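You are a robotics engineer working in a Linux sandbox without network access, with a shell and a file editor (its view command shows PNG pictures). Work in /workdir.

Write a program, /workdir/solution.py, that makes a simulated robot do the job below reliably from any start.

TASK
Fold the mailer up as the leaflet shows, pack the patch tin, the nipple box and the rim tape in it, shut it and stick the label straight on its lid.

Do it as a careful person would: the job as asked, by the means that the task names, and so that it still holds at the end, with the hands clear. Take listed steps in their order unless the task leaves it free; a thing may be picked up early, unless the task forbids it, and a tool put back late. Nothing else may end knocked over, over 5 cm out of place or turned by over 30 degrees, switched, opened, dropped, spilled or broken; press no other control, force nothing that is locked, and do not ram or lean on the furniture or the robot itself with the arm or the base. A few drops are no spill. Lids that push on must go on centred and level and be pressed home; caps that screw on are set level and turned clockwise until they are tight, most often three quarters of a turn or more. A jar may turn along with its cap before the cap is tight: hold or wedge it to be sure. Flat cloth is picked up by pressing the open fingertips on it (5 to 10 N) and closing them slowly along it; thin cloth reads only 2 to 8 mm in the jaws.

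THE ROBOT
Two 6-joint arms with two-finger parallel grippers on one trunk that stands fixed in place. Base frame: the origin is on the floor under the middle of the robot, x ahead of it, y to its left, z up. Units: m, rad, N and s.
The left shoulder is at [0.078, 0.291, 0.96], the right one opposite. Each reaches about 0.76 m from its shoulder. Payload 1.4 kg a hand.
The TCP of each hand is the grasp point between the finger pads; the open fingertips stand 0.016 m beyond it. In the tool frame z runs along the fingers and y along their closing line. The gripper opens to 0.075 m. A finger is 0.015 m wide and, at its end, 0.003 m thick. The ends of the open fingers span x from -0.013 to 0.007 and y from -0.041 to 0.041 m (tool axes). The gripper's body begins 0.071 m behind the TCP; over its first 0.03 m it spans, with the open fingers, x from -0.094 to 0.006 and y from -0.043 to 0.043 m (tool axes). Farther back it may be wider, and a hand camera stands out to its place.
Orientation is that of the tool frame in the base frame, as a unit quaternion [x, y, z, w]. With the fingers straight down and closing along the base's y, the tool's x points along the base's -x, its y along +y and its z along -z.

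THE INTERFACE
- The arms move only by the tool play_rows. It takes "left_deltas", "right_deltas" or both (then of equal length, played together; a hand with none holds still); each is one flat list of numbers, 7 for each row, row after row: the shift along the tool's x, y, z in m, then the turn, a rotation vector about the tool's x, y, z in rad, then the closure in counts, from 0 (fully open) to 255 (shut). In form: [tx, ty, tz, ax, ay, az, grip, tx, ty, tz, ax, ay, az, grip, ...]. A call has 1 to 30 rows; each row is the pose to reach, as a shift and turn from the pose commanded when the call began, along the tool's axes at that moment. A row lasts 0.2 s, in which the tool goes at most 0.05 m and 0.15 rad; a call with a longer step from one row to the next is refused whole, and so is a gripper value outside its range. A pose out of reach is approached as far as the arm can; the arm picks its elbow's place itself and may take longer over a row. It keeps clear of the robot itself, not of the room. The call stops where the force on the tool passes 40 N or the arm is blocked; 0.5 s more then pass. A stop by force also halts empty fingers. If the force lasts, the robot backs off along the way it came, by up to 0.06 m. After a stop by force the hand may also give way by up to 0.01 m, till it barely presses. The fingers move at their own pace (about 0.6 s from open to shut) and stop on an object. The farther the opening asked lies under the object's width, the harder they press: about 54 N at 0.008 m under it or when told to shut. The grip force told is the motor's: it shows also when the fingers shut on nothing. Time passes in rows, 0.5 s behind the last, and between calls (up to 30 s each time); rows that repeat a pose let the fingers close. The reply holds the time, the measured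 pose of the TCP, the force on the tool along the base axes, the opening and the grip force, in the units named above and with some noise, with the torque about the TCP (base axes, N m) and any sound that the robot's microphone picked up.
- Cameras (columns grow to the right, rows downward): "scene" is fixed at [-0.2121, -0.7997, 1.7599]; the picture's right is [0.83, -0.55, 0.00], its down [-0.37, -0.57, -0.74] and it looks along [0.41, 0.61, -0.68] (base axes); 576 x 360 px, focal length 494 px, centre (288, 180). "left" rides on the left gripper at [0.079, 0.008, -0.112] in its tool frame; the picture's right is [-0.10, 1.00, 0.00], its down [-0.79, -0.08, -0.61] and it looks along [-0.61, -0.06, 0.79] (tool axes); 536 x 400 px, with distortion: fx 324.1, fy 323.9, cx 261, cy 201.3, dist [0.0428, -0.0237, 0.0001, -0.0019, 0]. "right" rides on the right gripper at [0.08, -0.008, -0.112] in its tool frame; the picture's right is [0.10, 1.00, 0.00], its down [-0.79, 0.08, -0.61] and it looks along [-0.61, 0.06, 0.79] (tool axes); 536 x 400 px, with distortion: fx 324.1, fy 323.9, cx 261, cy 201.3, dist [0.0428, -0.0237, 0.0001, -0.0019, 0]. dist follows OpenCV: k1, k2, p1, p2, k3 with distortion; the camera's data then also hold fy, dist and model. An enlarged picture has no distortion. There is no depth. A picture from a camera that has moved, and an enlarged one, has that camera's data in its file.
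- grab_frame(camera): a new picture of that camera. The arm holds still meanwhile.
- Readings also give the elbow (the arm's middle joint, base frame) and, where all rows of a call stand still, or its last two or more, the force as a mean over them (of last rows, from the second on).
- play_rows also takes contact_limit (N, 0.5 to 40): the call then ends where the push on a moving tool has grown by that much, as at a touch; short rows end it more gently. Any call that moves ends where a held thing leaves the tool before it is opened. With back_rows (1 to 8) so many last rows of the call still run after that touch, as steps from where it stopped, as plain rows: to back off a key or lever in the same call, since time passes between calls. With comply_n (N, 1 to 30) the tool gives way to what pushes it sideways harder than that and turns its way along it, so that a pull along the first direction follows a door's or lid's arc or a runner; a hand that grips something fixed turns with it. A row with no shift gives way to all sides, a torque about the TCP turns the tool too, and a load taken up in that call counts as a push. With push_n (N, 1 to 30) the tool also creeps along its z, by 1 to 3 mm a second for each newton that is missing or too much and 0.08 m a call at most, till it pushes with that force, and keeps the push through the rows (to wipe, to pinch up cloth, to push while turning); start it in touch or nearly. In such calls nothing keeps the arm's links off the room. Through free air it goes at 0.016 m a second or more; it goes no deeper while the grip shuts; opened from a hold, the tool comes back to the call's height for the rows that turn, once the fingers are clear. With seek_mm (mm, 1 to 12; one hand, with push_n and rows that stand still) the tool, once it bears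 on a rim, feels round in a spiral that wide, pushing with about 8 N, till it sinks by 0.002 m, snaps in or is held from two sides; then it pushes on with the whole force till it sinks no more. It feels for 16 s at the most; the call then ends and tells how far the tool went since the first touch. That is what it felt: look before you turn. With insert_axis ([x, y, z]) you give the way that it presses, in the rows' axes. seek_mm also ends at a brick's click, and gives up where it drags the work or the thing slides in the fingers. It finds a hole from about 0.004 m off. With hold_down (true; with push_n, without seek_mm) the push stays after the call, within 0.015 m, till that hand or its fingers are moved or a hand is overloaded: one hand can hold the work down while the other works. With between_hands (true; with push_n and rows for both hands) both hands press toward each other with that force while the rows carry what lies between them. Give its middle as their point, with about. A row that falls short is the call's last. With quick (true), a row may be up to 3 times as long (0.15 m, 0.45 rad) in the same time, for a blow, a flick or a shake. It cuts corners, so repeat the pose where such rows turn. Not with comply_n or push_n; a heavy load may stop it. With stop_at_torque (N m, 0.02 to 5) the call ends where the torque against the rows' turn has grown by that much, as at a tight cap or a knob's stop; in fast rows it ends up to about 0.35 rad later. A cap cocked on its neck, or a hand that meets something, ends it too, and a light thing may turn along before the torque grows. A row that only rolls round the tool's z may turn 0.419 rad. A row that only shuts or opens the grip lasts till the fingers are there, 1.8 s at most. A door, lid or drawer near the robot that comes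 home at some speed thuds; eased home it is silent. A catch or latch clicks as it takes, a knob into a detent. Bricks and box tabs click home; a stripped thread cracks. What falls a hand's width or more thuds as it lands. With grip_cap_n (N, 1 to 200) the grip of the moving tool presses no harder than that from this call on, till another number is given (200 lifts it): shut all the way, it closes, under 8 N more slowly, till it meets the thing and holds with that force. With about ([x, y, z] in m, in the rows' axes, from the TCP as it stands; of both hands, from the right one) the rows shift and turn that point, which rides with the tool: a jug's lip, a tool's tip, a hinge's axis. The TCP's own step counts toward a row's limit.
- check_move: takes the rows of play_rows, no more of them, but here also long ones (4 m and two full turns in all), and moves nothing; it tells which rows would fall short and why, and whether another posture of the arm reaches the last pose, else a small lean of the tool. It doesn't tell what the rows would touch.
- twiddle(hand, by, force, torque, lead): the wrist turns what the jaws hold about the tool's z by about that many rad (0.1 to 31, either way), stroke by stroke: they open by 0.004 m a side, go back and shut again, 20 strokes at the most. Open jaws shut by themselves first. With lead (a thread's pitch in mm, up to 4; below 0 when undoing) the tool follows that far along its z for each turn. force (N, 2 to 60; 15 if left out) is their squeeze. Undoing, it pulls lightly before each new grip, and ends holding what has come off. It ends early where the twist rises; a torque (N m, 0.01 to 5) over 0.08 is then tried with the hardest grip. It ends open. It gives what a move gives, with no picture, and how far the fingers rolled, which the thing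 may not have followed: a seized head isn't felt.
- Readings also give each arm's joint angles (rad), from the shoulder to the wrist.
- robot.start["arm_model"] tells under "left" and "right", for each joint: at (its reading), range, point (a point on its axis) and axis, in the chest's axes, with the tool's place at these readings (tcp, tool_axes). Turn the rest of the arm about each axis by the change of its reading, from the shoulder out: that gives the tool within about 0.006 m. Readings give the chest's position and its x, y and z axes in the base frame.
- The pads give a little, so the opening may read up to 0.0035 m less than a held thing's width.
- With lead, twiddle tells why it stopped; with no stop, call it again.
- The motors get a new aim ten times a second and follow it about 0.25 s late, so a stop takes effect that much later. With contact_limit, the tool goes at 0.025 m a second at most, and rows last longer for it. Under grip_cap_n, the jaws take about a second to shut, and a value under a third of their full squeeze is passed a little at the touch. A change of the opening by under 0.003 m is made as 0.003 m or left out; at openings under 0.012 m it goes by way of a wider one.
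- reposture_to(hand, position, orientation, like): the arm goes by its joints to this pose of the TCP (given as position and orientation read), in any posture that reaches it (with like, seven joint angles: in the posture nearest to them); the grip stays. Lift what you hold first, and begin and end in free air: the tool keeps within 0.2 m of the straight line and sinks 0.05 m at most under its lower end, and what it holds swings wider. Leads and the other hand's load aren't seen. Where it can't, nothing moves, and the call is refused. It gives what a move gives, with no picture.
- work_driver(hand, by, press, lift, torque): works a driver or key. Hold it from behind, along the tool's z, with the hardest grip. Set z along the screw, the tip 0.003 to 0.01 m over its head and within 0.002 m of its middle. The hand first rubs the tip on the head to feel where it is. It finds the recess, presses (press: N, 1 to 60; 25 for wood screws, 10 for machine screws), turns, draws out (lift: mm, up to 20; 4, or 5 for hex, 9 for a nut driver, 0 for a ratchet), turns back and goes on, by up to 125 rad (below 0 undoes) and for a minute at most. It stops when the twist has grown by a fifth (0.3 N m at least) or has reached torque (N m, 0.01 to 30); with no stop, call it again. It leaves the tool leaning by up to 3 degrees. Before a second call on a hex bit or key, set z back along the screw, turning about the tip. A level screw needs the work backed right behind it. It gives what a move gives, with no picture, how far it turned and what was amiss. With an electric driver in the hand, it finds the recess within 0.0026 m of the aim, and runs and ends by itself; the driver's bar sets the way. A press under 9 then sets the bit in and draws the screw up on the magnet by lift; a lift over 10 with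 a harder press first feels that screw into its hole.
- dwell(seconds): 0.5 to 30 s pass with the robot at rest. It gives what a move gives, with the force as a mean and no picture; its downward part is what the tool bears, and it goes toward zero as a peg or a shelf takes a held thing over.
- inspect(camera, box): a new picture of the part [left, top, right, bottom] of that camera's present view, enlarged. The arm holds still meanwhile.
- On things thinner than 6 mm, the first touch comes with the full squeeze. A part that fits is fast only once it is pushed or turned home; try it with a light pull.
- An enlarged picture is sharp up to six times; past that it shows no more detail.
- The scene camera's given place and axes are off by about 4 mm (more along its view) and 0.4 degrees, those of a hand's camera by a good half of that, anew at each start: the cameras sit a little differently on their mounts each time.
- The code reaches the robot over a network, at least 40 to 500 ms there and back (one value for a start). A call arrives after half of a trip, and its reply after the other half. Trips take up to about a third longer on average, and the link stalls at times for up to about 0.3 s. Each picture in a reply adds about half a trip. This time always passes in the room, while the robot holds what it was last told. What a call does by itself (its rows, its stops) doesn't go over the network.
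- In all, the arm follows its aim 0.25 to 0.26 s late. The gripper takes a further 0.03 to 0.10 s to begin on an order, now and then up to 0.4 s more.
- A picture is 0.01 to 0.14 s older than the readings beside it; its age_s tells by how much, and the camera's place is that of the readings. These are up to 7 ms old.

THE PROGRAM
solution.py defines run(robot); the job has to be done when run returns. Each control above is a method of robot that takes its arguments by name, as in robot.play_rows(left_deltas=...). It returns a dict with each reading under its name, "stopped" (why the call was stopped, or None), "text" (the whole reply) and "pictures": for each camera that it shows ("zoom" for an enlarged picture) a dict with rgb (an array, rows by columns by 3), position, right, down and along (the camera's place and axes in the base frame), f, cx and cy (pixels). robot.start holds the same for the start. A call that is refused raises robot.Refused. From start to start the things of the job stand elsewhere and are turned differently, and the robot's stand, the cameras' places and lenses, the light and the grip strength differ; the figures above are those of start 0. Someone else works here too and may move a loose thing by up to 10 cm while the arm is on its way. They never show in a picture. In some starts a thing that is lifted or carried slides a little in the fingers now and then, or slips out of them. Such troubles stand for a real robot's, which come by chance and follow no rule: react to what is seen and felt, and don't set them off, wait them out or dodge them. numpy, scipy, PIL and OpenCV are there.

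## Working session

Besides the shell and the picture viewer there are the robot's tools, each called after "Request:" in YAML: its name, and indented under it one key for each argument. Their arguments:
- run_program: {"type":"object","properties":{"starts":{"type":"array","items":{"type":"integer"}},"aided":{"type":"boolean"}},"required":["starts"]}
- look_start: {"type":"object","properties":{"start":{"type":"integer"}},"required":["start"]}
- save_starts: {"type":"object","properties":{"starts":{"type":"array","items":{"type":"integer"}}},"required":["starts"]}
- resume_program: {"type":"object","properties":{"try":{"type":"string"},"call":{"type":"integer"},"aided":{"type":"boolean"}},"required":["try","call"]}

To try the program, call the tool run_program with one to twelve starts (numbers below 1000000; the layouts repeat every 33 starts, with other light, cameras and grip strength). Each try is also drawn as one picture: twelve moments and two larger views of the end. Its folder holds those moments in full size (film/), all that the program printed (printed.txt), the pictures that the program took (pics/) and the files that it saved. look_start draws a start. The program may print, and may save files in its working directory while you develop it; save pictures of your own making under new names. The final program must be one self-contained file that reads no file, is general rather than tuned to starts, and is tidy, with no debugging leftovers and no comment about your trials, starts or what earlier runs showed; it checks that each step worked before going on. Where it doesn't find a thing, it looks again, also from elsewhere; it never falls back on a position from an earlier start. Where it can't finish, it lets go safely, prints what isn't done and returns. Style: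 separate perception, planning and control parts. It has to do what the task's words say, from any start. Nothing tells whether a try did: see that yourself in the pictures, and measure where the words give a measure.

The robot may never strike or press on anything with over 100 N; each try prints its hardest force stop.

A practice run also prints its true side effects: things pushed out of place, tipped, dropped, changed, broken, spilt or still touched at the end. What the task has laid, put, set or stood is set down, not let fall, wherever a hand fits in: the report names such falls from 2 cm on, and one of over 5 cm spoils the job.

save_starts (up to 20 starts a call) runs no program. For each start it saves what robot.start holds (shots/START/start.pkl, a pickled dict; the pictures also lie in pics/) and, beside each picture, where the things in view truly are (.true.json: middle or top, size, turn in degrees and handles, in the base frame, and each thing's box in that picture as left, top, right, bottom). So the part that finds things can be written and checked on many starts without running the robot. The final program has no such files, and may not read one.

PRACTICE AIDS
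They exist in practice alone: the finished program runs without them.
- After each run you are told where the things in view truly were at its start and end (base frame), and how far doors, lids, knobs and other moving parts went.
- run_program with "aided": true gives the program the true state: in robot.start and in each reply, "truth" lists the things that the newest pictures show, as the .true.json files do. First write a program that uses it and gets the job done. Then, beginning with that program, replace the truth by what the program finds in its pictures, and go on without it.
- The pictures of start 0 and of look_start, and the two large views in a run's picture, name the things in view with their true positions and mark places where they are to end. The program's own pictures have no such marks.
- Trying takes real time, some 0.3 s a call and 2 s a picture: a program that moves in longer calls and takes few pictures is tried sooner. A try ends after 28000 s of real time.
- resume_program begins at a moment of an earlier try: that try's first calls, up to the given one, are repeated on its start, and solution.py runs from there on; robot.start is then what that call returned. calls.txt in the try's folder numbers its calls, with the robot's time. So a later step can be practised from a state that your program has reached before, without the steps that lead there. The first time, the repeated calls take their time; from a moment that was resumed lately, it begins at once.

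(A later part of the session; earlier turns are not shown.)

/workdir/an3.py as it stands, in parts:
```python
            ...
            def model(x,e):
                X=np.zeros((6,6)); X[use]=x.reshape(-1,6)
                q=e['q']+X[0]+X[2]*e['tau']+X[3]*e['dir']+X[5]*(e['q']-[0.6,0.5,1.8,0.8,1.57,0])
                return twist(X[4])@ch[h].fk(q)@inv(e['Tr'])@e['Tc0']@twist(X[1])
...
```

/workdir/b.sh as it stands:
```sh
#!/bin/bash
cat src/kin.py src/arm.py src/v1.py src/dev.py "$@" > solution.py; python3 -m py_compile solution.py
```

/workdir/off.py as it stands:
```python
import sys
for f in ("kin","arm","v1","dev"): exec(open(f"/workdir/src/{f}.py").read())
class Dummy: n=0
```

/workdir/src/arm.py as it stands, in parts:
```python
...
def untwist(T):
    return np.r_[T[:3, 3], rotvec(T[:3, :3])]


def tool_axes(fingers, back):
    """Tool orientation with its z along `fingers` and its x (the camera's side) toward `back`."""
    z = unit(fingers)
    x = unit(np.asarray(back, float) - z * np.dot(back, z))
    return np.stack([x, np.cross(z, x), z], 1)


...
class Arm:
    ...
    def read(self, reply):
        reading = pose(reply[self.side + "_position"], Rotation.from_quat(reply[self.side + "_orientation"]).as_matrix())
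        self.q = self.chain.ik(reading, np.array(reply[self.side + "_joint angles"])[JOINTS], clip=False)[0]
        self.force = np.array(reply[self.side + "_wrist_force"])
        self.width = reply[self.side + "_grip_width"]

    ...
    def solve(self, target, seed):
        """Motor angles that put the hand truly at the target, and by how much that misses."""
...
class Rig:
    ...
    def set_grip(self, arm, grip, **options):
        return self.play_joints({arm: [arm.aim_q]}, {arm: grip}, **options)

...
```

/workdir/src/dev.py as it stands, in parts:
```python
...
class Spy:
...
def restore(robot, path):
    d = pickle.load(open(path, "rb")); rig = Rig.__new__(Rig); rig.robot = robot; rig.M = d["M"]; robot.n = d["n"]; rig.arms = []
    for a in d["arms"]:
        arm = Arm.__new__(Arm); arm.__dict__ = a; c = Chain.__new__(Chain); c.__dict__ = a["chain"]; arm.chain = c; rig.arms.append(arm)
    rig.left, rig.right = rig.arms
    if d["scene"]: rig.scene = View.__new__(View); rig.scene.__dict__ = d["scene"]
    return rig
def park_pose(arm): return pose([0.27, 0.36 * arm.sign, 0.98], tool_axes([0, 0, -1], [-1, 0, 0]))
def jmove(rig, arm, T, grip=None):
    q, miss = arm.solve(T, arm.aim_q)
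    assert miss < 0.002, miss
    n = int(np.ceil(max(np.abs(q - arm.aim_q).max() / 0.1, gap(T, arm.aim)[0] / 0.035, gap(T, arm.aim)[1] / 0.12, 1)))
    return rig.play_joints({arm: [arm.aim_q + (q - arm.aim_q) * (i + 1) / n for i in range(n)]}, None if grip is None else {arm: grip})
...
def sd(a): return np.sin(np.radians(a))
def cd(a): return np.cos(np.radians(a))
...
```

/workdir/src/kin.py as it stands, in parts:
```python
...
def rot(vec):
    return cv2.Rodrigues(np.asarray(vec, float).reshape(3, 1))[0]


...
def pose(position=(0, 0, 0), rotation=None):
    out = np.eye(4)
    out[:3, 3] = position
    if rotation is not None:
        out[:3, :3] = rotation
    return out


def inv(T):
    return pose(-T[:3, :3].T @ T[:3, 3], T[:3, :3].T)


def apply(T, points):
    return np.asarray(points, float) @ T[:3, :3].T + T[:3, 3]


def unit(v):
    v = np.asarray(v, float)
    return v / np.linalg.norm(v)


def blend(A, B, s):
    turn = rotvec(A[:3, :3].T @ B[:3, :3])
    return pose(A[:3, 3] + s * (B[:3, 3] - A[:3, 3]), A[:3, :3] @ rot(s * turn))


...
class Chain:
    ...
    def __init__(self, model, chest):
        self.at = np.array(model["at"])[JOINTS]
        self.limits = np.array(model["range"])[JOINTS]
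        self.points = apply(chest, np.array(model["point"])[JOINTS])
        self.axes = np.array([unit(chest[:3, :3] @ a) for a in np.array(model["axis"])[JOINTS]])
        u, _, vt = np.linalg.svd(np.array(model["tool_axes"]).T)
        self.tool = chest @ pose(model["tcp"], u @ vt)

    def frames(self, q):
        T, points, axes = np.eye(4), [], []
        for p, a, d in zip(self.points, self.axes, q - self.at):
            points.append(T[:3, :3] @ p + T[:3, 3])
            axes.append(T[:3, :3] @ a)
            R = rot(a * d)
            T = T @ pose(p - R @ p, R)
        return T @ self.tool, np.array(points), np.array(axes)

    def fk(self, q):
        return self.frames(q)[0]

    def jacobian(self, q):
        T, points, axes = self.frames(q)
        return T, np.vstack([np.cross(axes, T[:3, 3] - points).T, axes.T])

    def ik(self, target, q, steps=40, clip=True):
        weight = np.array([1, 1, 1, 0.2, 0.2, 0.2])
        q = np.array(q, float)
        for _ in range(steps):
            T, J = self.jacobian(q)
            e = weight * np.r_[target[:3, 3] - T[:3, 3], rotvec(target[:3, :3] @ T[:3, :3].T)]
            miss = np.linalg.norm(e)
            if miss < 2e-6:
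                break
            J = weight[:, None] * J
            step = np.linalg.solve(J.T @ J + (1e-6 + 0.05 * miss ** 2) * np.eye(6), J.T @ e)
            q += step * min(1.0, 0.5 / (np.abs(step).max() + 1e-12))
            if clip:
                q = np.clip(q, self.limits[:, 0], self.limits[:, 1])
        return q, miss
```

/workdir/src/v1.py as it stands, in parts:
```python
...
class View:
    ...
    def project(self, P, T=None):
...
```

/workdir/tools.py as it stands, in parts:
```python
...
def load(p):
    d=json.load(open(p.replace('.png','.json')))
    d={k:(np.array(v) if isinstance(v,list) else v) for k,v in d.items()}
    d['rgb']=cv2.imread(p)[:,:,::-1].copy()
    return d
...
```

```bash
cd /workdir
cat > src/e9.py <<'EOF'

def run(robot):
    robot = Spy(robot); rig = restore(robot, "/workdir/runs/007_start3/cal.pkl"); M = rig.M
    L, R = rig.left, rig.right
    jmove(rig, L, pose([0.15, 0.55, 1.0], tool_axes([0, 0, -1], [-0.3, -1, 0])))
    v = View(robot.grab_frame(camera="scene")["pictures"]["scene"]); c = np.array([0.46, -0.12, 0.90]); d = unit(v.T[:3, 3] - c); print(v.T[:3, 3])
    z = unit(np.cross([0, 0, 1], d)); z *= np.sign(z[0]); out = []
    for name, x, g in (("x", d, 0), ("x", d, 255), ("y", np.cross(z, d) * np.sign(np.cross(z, d)[2]), 255)):
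        jmove(rig, R, pose(c, tool_axes(z, x)), g); rig.set_grip(R, g)
        for back, w in ((0.04, 0.13), (0.12, 0.24)):
            at = apply(R.at, [0, 0, -back]); p = v.project(at); s = w * v.f[0] / np.linalg.norm(at - v.T[:3, 3])
            pic = robot.inspect(camera="scene", box=[int(p[0] - s), int(p[1] - s * .8), int(p[0] + s), int(p[1] + s * .8)])["pictures"]["zoom"]
            out.append((name, g, R.at, R.q, pic))
    pickle.dump(out, open("hand.pkl", "wb"))
    def probe(arm, poses):
        back = inv(arm.chain.fk(arm.aim_q)); rows = []; q = arm.aim_q
        for T in poses:
            q, miss = arm.solve(T, q); assert miss < 0.002, miss
            rows += [*untwist(back @ arm.chain.fk(q)).tolist(), arm.grip]
        r = robot.check_move(**{arm.side + "_deltas": rows}); print(r["text"][:700])
    Rv = tool_axes([0, 0, -1], [-1, 0, 0])
    jmove(rig, R, pose([0.33, -0.05, 0.85], Rv), 0); jmove(rig, L, pose([0.33, 0.2, 0.85], Rv), 0)
    probe(L, [pose([0.33, -0.05 + s / 1000, 0.85], Rv) for s in range(200, 60, -10)])
    jmove(rig, L, park_pose(L))
    for e in (50, 35):
        probe(R, [pose([x / 1000, -0.05, 0.76], tool_axes([cd(e), 0, -sd(e)], [0, -1, 0])) for x in range(360, 190, -10)])
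EOF
./b.sh src/e9.py
```

```text
(no output)
```

Request:
resume_program:
  try: "runs/007_start3"
  call: 17
  aided: true

```text
start 3: the program crashed; ended at 41 s after 2 calls; force stops 0; side effects: none; picture: runs/024_start3/film.png
truly, at the start (base frame, m): mailer middle [0.408, 0.012, 0.731], turned -91.0 degrees; patch tin middle [0.557, -0.332, 0.742], turned 161.0 degrees; mailer inside top [0.412, 0.012, 0.733], turned -91.0 degrees; nipple box middle [0.583, -0.265, 0.742], turned 152.0 degrees; rim tape middle [0.616, -0.198, 0.742], turned 157.0 degrees; label middle [0.422, 0.416, 0.805], turned -115.0 degrees; mailer left front ear middle [0.318, 0.123, 0.731], turned to -0.0 degrees (shut 90.0, open 0.0); mailer left outer wall middle [0.409, 0.137, 0.731], turned to -0.0 degrees (shut 90.0, open 0.0); mailer front wall middle [0.315, 0.013, 0.731], turned to 0.0 degrees (shut 90.0, open 0.0); mailer left wall top middle [0.41, 0.177, 0.731], turned to 0.0 degrees (shut 90.0, open 0.0); mailer left inner wall middle [0.41, 0.216, 0.731], turned to 0.0 degrees (shut 90.0, open 0.0); mailer left back ear middle [0.501, 0.121, 0.731], turned to 0.0 degrees (shut 90.0, open 0.0); mailer right front ear middle [0.315, -0.097, 0.731], turned to -0.0 degrees (shut 90.0, open 0.0); mailer back wall middle [0.501, 0.011, 0.731], turned to -0.0 degrees (shut 90.0, open 0.0); mailer right outer wall middle [0.406, -0.113, 0.731], turned to -0.0 degrees (shut 90.0, open 0.0); mailer left lid wing middle [0.593, 0.114, 0.731], turned to 0.0 degrees (shut 90.0, open 0.0)
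truly, at the end (base frame, m): mailer middle [0.408, 0.012, 0.731], turned -91.0 degrees; patch tin middle [0.557, -0.332, 0.742], turned 161.0 degrees; mailer inside top [0.412, 0.012, 0.733], turned -91.0 degrees; nipple box middle [0.583, -0.265, 0.742], turned 152.0 degrees; rim tape middle [0.616, -0.198, 0.742], turned 157.0 degrees; label middle [0.422, 0.416, 0.805], turned -115.0 degrees; plug rack middle [0.335, 0.58, 0.741], turned -90.0 degrees; mailer right inner wall middle [0.405, -0.192, 0.731], turned to 0.0 degrees (shut 90.0, open 0.0); mailer right wall top middle [0.406, -0.153, 0.731], turned to 0.0 degrees (shut 90.0, open 0.0); blue nipple driver middle [0.462, 0.54, 0.796], turned -90.0 degrees; mailer right front ear middle [0.315, -0.097, 0.731], turned to -0.0 degrees (shut 90.0, open 0.0); mailer right outer wall middle [0.406, -0.113, 0.731], turned to -0.0 degrees (shut 90.0, open 0.0); front wheel middle [0.455, 0.795, 0.93], turned -90.0 degrees; driver holder middle [0.46, 0.54, 0.753], turned -90.0 degrees; spares tray middle [0.586, -0.264, 0.736], turned 157.0 degrees; label feeder middle [0.455, 0.401, 0.767], turned -115.0 degrees
truly, parts that move: mailer left front ear turns from 90 (shut) to 0 (open) degrees: -0 at the start, -0 to -0 on the way, -0 at the end; mailer left outer wall turns from 90 (shut) to 0 (open) degrees: -0 at the start, -0 to -0 on the way, -0 at the end; mailer front wall turns from 90 (shut) to 0 (open) degrees: 0 at the start, 0 to 0 on the way, 0 at the end; mailer left wall top turns from 90 (shut) to 0 (open) degrees: 0 at the start, 0 to 0 on the way, 0 at the end; mailer left inner wall turns from 90 (shut) to 0 (open) degrees: 0 at the start, 0 to 0 on the way, 0 at the end; mailer left back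 ear turns from 90 (shut) to 0 (open) degrees: 0 at the start, 0 to 0 on the way, 0 at the end; mailer right front ear turns from 90 (shut) to 0 (open) degrees: -0 at the start, -0 to -0 on the way, -0 at the end; mailer back wall turns from 90 (shut) to 0 (open) degrees: -0 at the start, -0 to -0 on the way, -0 at the end
[0.1 0.8 1.4]
Traceback (most recent call last):
  File "solution.py", line 473, in run
    jmove(rig, R, pose(c, tool_axes(z, x)), g); rig.set_grip(R, g)
    ~~~~~^^^^^^^^^^^^^^^^^^^^^^^^^^^^^^^^^^^^^
  File "solution.py", line 418, in jmove
    assert miss < 0.002, miss
           ^^^^^^^^^^^^
AssertionError: 0.09578702434236096
```

```bash
cd /workdir; python3 - <<'EOF'
s=open('src/kin.py').read()
s=s.replace('''        self.tool = chest @ pose(model["tcp"], u @ vt)
''','''        self.tool = chest @ pose(model["tcp"], u @ vt)
        self.measure()

    def measure(self):
        """Link lengths and joint zeros for the closed-form solution."""
        p, a = self.points, self.axes
        wrist = p[4] + a[4] * np.linalg.lstsq(np.stack([a[4], -a[5]], 1), p[5] - p[4], rcond=None)[0][0]
        self.wrist = apply(inv(self.tool), wrist)
        self.shoulder = np.array([np.linalg.norm((p[1] - p[0])[:2]), p[1][2]])
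        self.links = np.linalg.norm([p[2] - p[1], p[3] - p[2], wrist - p[3]], axis=1)
        self.zeros = np.zeros(6)
        self.zeros = self.at - self.postures(self.tool)[0]

    def postures(self, T):
        """Joint angles for any array of tool poses, the places of shoulder, elbow and both wrist joints,
        and how far (rad) each posture stays from the arm's limits."""
        up, z, x = np.array([0, 0, 1.0]), T[..., :3, 2], T[..., :3, 0]
        wrist = T[..., :3, 3] + T[..., :3, :3] @ self.wrist
        foot = self.points[0] * [1, 1, 0]
        yaw = np.arctan2(wrist[..., 1] - foot[1], wrist[..., 0] - foot[0])
        ahead = np.stack([np.cos(yaw), np.sin(yaw), 0 * yaw], -1)
        left = np.cross(up, ahead)
        pitch = np.arctan2(dot(z, ahead), z[..., 2]) % (2 * np.pi)
        along = lambda angle: np.sin(angle)[..., None] * ahead + np.cos(angle)[..., None] * up
        shoulder = foot + self.shoulder[0] * ahead + self.shoulder[1] * up
        knuckle = wrist - self.links[2] * along(pitch)
        span = knuckle - shoulder
        upper, lower, length = self.links[0], self.links[1], np.linalg.norm(span, axis=-1)
        cosine = (length ** 2 - upper ** 2 - lower ** 2) / (2 * upper * lower)
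        elbow = np.arccos(np.clip(cosine, -1, 1))
        lift = np.arctan2(dot(span, ahead), span[..., 2]) % (2 * np.pi)
        lift = (lift + 1) % (2 * np.pi) - 1 - np.arctan2(lower * np.sin(elbow), upper + lower * np.cos(elbow))
        across = along(pitch + np.pi / 2)
        roll = np.arctan2(dot(np.cross(across, x), z), dot(across, x))
        q = np.stack([yaw, lift, elbow, pitch - lift - elbow, -np.arcsin(np.clip(dot(z, left), -1, 1)), roll], -1) + self.zeros
        room = np.minimum(q - self.limits[:, 0], self.limits[:, 1] - q)
        room[..., 2] -= 0.3 + 3 * np.maximum(cosine - 1, 0)
        room[..., 4] -= 0.25
        return q, np.stack([shoulder, shoulder + upper * along(lift), knuckle, wrist], -2), room.min(-1)
''')
s=s.replace('''def blend(''','''def dot(a, b):
    return np.sum(a * b, -1)


def blend(''')
open('src/kin.py','w').write(s)
s=open('src/dev.py').read()
s=s.replace('c.__dict__ = a["chain"]; arm.chain = c;','c.__dict__ = a["chain"]; c.measure(); arm.chain = c;')
s=s.replace('q, miss = arm.solve(T, arm.aim_q)\n    assert','q, miss = arm.solve(T, arm.chain.postures(T)[0])\n    assert')
open('src/dev.py','w').write(s)
EOF
cat > /tmp/t.py <<'EOF'
exec(open('/workdir/off.py').read())
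np.set_printoptions(precision=3)
rig=restore(Dummy(),"/workdir/runs/007_start3/cal.pkl"); M=rig.M; R=rig.right
for a in rig.arms:
    c=a.chain; print(c.wrist,c.shoulder,c.links,c.zeros)
    qs=np.random.uniform([-1,0,.5,-1,.6,-2],[1,1.5,2.6,1.5,2.5,2],(200,6)); T=np.array([c.fk(q) for q in qs])
    t=time.time(); q,P,room=c.postures(T); print(time.time()-t, np.percentile(np.abs(q-qs).max(1),[50,80,90]))
c=R.chain
for z in (0.75,0.82,0.9,1.0):
    out=[]
    for lean in (-30,-15,0,15,30,45,60):
        rs=np.arange(0.1,0.8,0.005); T=np.array([pose([0.06+r,-0.3,z],tool_axes([sd(lean),0,-cd(lean)],[-1,0,0])) for r in rs]); ok=c.postures(T)[2]>0.06
        out.append(f"{lean}: {rs[ok].min():.2f}-{rs[ok].max():.2f}" if ok.any() else "-")
    print(z,*out,sep='  ')
cam=np.array(pickle.load(open('/workdir/shots/3/start.pkl','rb'))['pictures']['scene']['position'])
for cpos in ([0.46,-0.12,0.9],[0.55,-0.2,0.9],[0.6,-0.25,0.9]):
  for roll in (0,20,40):
    d=unit(cam-cpos); z=unit(np.cross([0,0,1],d)); z*=np.sign(z[0]); z=rot(d*np.radians(roll))@z
    print(cpos,roll,z,[c.postures(pose(cpos,tool_axes(z,x)))[2].round(2) for x in (d,np.cross(z,d),-np.cross(z,d))])
EOF
python3 /tmp/t.py
```

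```text
[-0.044 -0.    -0.166] [0.02 0.96] [0.264 0.252 0.074] [ 1.134 -0.     0.24  -0.24   1.562  1.133]
0.0005240440368652344 [2.593 3.972 4.644]
[-0.044  0.    -0.166] [0.02 0.96] [0.264 0.252 0.074] [-0.     0.     0.24  -0.24   1.571 -0.   ]
0.0004284381866455078 [0.    0.001 0.001]
0.75  -30: 0.10-0.35  -15: 0.10-0.43  0: 0.15-0.49  15: 0.22-0.55  30: 0.28-0.62  45: 0.34-0.67  60: 0.38-0.72
0.82  -30: 0.10-0.32  -15: 0.10-0.41  0: 0.12-0.48  15: 0.19-0.54  30: 0.26-0.61  45: 0.33-0.67  60: 0.38-0.72
0.9  -30: 0.10-0.24  -15: 0.10-0.35  0: 0.10-0.45  15: 0.10-0.52  30: 0.14-0.59  45: 0.27-0.65  60: 0.36-0.71
1.0  -  -  0: 0.13-0.33  15: 0.10-0.46  30: 0.10-0.54  45: 0.10-0.61  60: 0.13-0.68
[0.46, -0.12, 0.9] 0 [0.945 0.327 0.   ] [np.float64(-0.38), np.float64(-0.58), np.float64(-0.11)]
[0.46, -0.12, 0.9] 20 [ 0.834  0.464 -0.299] [np.float64(0.04), np.float64(-0.57), np.float64(0.21)]
[0.46, -0.12, 0.9] 40 [ 0.622  0.545 -0.562] [np.float64(0.19), np.float64(-0.67), np.float64(0.53)]
[0.55, -0.2, 0.9] 0 [0.925 0.379 0.   ] [np.float64(-0.07), np.float64(-0.62), np.float64(0.11)]
[0.55, -0.2, 0.9] 20 [ 0.812  0.497 -0.306] [np.float64(0.21), np.float64(-0.75), np.float64(0.57)]
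[0.55, -0.2, 0.9] 40 [ 0.6    0.556 -0.575] [np.float64(0.46), np.float64(-0.97), np.float64(0.7)]
[0.6, -0.25, 0.9] 0 [0.916 0.402 0.   ] [np.float64(0.05), np.float64(-0.64), np.float64(0.25)]
[0.6, -0.25, 0.9] 20 [ 0.802  0.51  -0.31 ] [np.float64(0.3), np.float64(-0.84), np.float64(0.65)]
[0.6, -0.25, 0.9] 40 [ 0.592  0.558 -0.582] [np.float64(0.58), np.float64(-1.04), np.float64(0.63)]
```

```bash
cd /workdir && ls && cat b.sh && wc -l src/*.py
```

```text
__pycache__
an1.py
an2.py
an3.py
an4.py
b.sh
calall.pkl
geo.py
off.py
outl.py
pics
rect.py
runs
shots
solution.py
src
start0
sv.py
tools.py
top.py
v
#!/bin/bash
cat src/kin.py src/arm.py src/v1.py src/dev.py "$@" > solution.py; python3 -m py_compile solution.py
  160 src/arm.py
   96 src/dev.py
   17 src/e1.py
   14 src/e2.py
   26 src/e3.py
   18 src/e4.py
   18 src/e5.py
   31 src/e6.py
   22 src/e7.py
   17 src/e8.py
   26 src/e9.py
   50 src/e_cal.py
   64 src/e_cal2.py
  132 src/kin.py
   88 src/v0.py
  118 src/v1.py
  897 total
```

```bash
cd /workdir && cat src/kin.py src/arm.py
```

```text
import time
import numpy as np
import cv2
from scipy.optimize import least_squares
from scipy.spatial.transform import Rotation


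def rot(vec):
    return cv2.Rodrigues(np.asarray(vec, float).reshape(3, 1))[0]


def rotvec(matrix):
    return Rotation.from_matrix(matrix).as_rotvec()


def pose(position=(0, 0, 0), rotation=None):
    out = np.eye(4)
    out[:3, 3] = position
    if rotation is not None:
        out[:3, :3] = rotation
    return out


def inv(T):
    return pose(-T[:3, :3].T @ T[:3, 3], T[:3, :3].T)


def apply(T, points):
    return np.asarray(points, float) @ T[:3, :3].T + T[:3, 3]


def unit(v):
    v = np.asarray(v, float)
    return v / np.linalg.norm(v)


def dot(a, b):
    return np.sum(a * b, -1)


def blend(A, B, s):
    turn = rotvec(A[:3, :3].T @ B[:3, :3])
    return pose(A[:3, 3] + s * (B[:3, 3] - A[:3, 3]), A[:3, :3] @ rot(s * turn))


def gap(A, B):
    return np.linalg.norm(A[:3, 3] - B[:3, 3]), np.linalg.norm(rotvec(A[:3, :3].T @ B[:3, :3]))


JOINTS = [0, 1, 3, 4, 5, 6]


class Chain:
    """Kinematics of one arm in the base frame."""

    def __init__(self, model, chest):
        self.at = np.array(model["at"])[JOINTS]
        self.limits = np.array(model["range"])[JOINTS]
        self.points = apply(chest, np.array(model["point"])[JOINTS])
        self.axes = np.array([unit(chest[:3, :3] @ a) for a in np.array(model["axis"])[JOINTS]])
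        u, _, vt = np.linalg.svd(np.array(model["tool_axes"]).T)
        self.tool = chest @ pose(model["tcp"], u @ vt)
        self.measure()

    def measure(self):
        """Link lengths and joint zeros for the closed-form solution."""
        p, a = self.points, self.axes
        wrist = p[4] + a[4] * np.linalg.lstsq(np.stack([a[4], -a[5]], 1), p[5] - p[4], rcond=None)[0][0]
        self.wrist = apply(inv(self.tool), wrist)
        self.shoulder = np.array([np.linalg.norm((p[1] - p[0])[:2]), p[1][2]])
        self.links = np.linalg.norm([p[2] - p[1], p[3] - p[2], wrist - p[3]], axis=1)
        self.zeros = np.zeros(6)
        self.zeros = self.at - self.postures(self.tool)[0]

    def postures(self, T):
        """Joint angles for any array of tool poses, the places of shoulder, elbow and both wrist joints,
        and how far (rad) each posture stays from the arm's limits."""
        up, z, x = np.array([0, 0, 1.0]), T[..., :3, 2], T[..., :3, 0]
        wrist = T[..., :3, 3] + T[..., :3, :3] @ self.wrist
        foot = self.points[0] * [1, 1, 0]
        yaw = np.arctan2(wrist[..., 1] - foot[1], wrist[..., 0] - foot[0])
        ahead = np.stack([np.cos(yaw), np.sin(yaw), 0 * yaw], -1)
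        left = np.cross(up, ahead)
        pitch = np.arctan2(dot(z, ahead), z[..., 2]) % (2 * np.pi)
        along = lambda angle: np.sin(angle)[..., None] * ahead + np.cos(angle)[..., None] * up
        shoulder = foot + self.shoulder[0] * ahead + self.shoulder[1] * up
        knuckle = wrist - self.links[2] * along(pitch)
        span = knuckle - shoulder
        upper, lower, length = self.links[0], self.links[1], np.linalg.norm(span, axis=-1)
        cosine = (length ** 2 - upper ** 2 - lower ** 2) / (2 * upper * lower)
        elbow = np.arccos(np.clip(cosine, -1, 1))
        lift = np.arctan2(dot(span, ahead), span[..., 2]) % (2 * np.pi)
        lift = (lift + 1) % (2 * np.pi) - 1 - np.arctan2(lower * np.sin(elbow), upper + lower * np.cos(elbow))
        across = along(pitch + np.pi / 2)
        roll = np.arctan2(dot(np.cross(across, x), z), dot(across, x))
        q = np.stack([yaw, lift, elbow, pitch - lift - elbow, -np.arcsin(np.clip(dot(z, left), -1, 1)), roll], -1) + self.zeros
        room = np.minimum(q - self.limits[:, 0], self.limits[:, 1] - q)
        room[..., 2] -= 0.3 + 3 * np.maximum(cosine - 1, 0)
        room[..., 4] -= 0.25
        return q, np.stack([shoulder, shoulder + upper * along(lift), knuckle, wrist], -2), room.min(-1)

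    def frames(self, q):
        T, points, axes = np.eye(4), [], []
        for p, a, d in zip(self.points, self.axes, q - self.at):
            points.append(T[:3, :3] @ p + T[:3, 3])
            axes.append(T[:3, :3] @ a)
            R = rot(a * d)
            T = T @ pose(p - R @ p, R)
        return T @ self.tool, np.array(points), np.array(axes)

    def fk(self, q):
        return self.frames(q)[0]

    def jacobian(self, q):
        T, points, axes = self.frames(q)
        return T, np.vstack([np.cross(axes, T[:3, 3] - points).T, axes.T])

    def ik(self, target, q, steps=40, clip=True):
        weight = np.array([1, 1, 1, 0.2, 0.2, 0.2])
        q = np.array(q, float)
        for _ in range(steps):
            T, J = self.jacobian(q)
            e = weight * np.r_[target[:3, 3] - T[:3, 3], rotvec(target[:3, :3] @ T[:3, :3].T)]
            miss = np.linalg.norm(e)
            if miss < 2e-6:
                break
            J = weight[:, None] * J
            step = np.linalg.solve(J.T @ J + (1e-6 + 0.05 * miss ** 2) * np.eye(6), J.T @ e)
            q += step * min(1.0, 0.5 / (np.abs(step).max() + 1e-12))
            if clip:
                q = np.clip(q, self.limits[:, 0], self.limits[:, 1])
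        return q, miss


def twist(x):
    return pose(x[:3], rot(x[3:]))


def untwist(T):
    return np.r_[T[:3, 3], rotvec(T[:3, :3])]


def tool_axes(fingers, back):
    """Tool orientation with its z along `fingers` and its x (the camera's side) toward `back`."""
    z = unit(fingers)
    x = unit(np.asarray(back, float) - z * np.dot(back, z))
    return np.stack([x, np.cross(z, x), z], 1)


# Errors of an arm: joint zeros, camera mount (shift, turn), foot shift, foot tilt.
ERROR_MEAN = np.array([-2, 5, 8, 5, -5, -8, 0, 1, 2, 2, 0, 0, 6, 0, 0, 0, -20]) / 1000
ERROR_SPREAD = np.array([15, 10, 8, 35, 40, 40, 2.7, 2.2, 2.5, 4, 4, 4, 6, 3, 3, 6, 5]) / 1000
FLEX = np.array([0, 0.7, 0.9, 10.3, 12.6, 0]) / 1000
MASSES = np.array([1.2, 0.9, 0.4, 0.4, 0.8])


class Arm:
    """One arm: what it was told, what it reads, and where its hand truly is."""

    def __init__(self, side, start):
        self.side = side
        self.sign = 1 if side == "left" else -1
        self.chain = Chain(start["arm_model"][side], pose(start["chest position"], np.array(start["chest axes"]).T))
        self.errors = ERROR_MEAN.copy()
        self.read(start)
        self.aim_q = self.q.copy()
        self.grip = 0
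        self.mount = None

    def read(self, reply):
        reading = pose(reply[self.side + "_position"], Rotation.from_quat(reply[self.side + "_orientation"]).as_matrix())
        self.q = self.chain.ik(reading, np.array(reply[self.side + "_joint angles"])[JOINTS], clip=False)[0]
        self.force = np.array(reply[self.side + "_wrist_force"])
        self.width = reply[self.side + "_grip_width"]

    def bend(self, q, errors):
        """What the links' angles have beyond the motors' readings."""
        T, points, axes = self.chain.frames(q)
        centres = np.array([(points[1] + points[2]) / 2, (points[2] + points[3]) / 2, points[3], points[4],
                            points[5] + 0.05 * T[:3, 2] + 0.02 * T[:3, 0]])
        weight = np.cumsum(MASSES[::-1])[::-1]
        arm = np.cumsum((centres * MASSES[:, None])[::-1], 0)[::-1] - weight[:, None] * points[1:]
        torque = -9.81 * (axes[1:, 0] * arm[:, 1] - axes[1:, 1] * arm[:, 0])
        return errors[:6] + FLEX * np.r_[0, torque]

    def foot(self, errors):
        R, p = rot([errors[15], errors[16], 0]), self.chain.points[0]
        return pose(p - R @ p + errors[12:15], R)

    def true(self, q, errors=None):
        errors = self.errors if errors is None else errors
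        return self.foot(errors) @ self.chain.fk(q + self.bend(q, errors))

    def camera(self, q, errors=None):
        errors = self.errors if errors is None else errors
        return self.true(q, errors) @ self.mount @ twist(errors[6:12])

    def solve(self, target, seed):
        """Motor angles that put the hand truly at the target, and by how much that misses."""
        goal, q = inv(self.foot(self.errors)) @ target, seed
        for _ in range(2):
            bend = self.bend(q, self.errors)
            q, miss = self.chain.ik(goal, q + bend, clip=False)
            q = q - bend
        q_in = np.clip(q, self.chain.limits[:, 0] + 0.02, self.chain.limits[:, 1] - 0.02)
        return q_in, miss + 0.2 * np.abs(q - q_in).max()

    @property
    def at(self):
        return self.true(self.q)

    @property
    def aim(self):
        return self.true(self.aim_q)


class Trouble(Exception):
    """A step did not work out."""


def line(A, B, speed=0.12, spin=0.55):
    distance, angle = gap(A, B)
    n = int(max(1, np.ceil(distance / (0.2 * speed)), np.ceil(angle / (0.2 * spin))))
    return [blend(A, B, (i + 1) / n) for i in range(n)]


class Rig:
    """Moves both arms along paths of true hand poses."""

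    def __init__(self, robot):
        self.robot = robot
        self.left, self.right = self.arms = [Arm(side, robot.start) for side in ("left", "right")]
        for arm in self.arms:
            if arm.side in robot.start["pictures"]:
                arm.mount = inv(arm.chain.fk(arm.q)) @ View(robot.start["pictures"][arm.side]).T
        self.reply = robot.start

    def other(self, arm):
        return self.right if arm is self.left else self.left

    def take(self, reply):
        self.reply = reply
        for arm in self.arms:
            arm.read(reply)
        return reply

    def joints_for(self, arm, path):
        out, q = [], arm.aim_q
        for T in path:
            q, miss = arm.solve(T, q)
            if miss > 0.003:
                raise Trouble(f"the {arm.side} hand cannot reach {np.round(T[:3, 3], 3)}")
            out.append(q)
        return out

    def play_joints(self, tracks, grips=None, **options):
        """Plays joint tracks together; returns why it stopped, or None."""
        count = max(len(track) for track in tracks.values())
        for first in range(0, count, 30):
            rows, last = {}, {}
            for arm, track in tracks.items():
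                back, rows[arm.side + "_deltas"] = inv(arm.chain.fk(arm.aim_q)), []
                wanted = np.atleast_1d((grips or {}).get(arm, arm.grip))
                for i in range(first, min(count, first + 30)):
                    last[arm] = track[min(i, len(track) - 1)]
                    arm.grip = float(wanted[min(i, len(wanted) - 1)])
                    rows[arm.side + "_deltas"] += [*untwist(back @ arm.chain.fk(last[arm])).tolist(), arm.grip]
            stopped = self.take(self.robot.play_rows(**rows, **options))["stopped"]
            for arm in tracks:
                arm.aim_q = arm.q.copy() if stopped else last[arm]
            if stopped:
                return stopped
        return None

    def play(self, paths, grips=None, **options):
        return self.play_joints({arm: self.joints_for(arm, path) for arm, path in paths.items()}, grips, **options)

    def move(self, arm, *stations, speed=0.12, spin=0.55, grip=None, **options):
        path, here = [], arm.aim
        for station in stations:
            path += line(here, station, speed, spin)
            here = station
        return self.play({arm: path}, None if grip is None else {arm: grip}, **options)

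    def set_grip(self, arm, grip, **options):
        return self.play_joints({arm: [arm.aim_q]}, {arm: grip}, **options)

    def look(self, arm):
        view = View(self.robot.grab_frame(camera=arm.side)["pictures"][arm.side])
        view.q = arm.chain.ik(view.T @ inv(arm.mount), arm.q, clip=False)[0]
        view.T = arm.camera(view.q)
        return view
```

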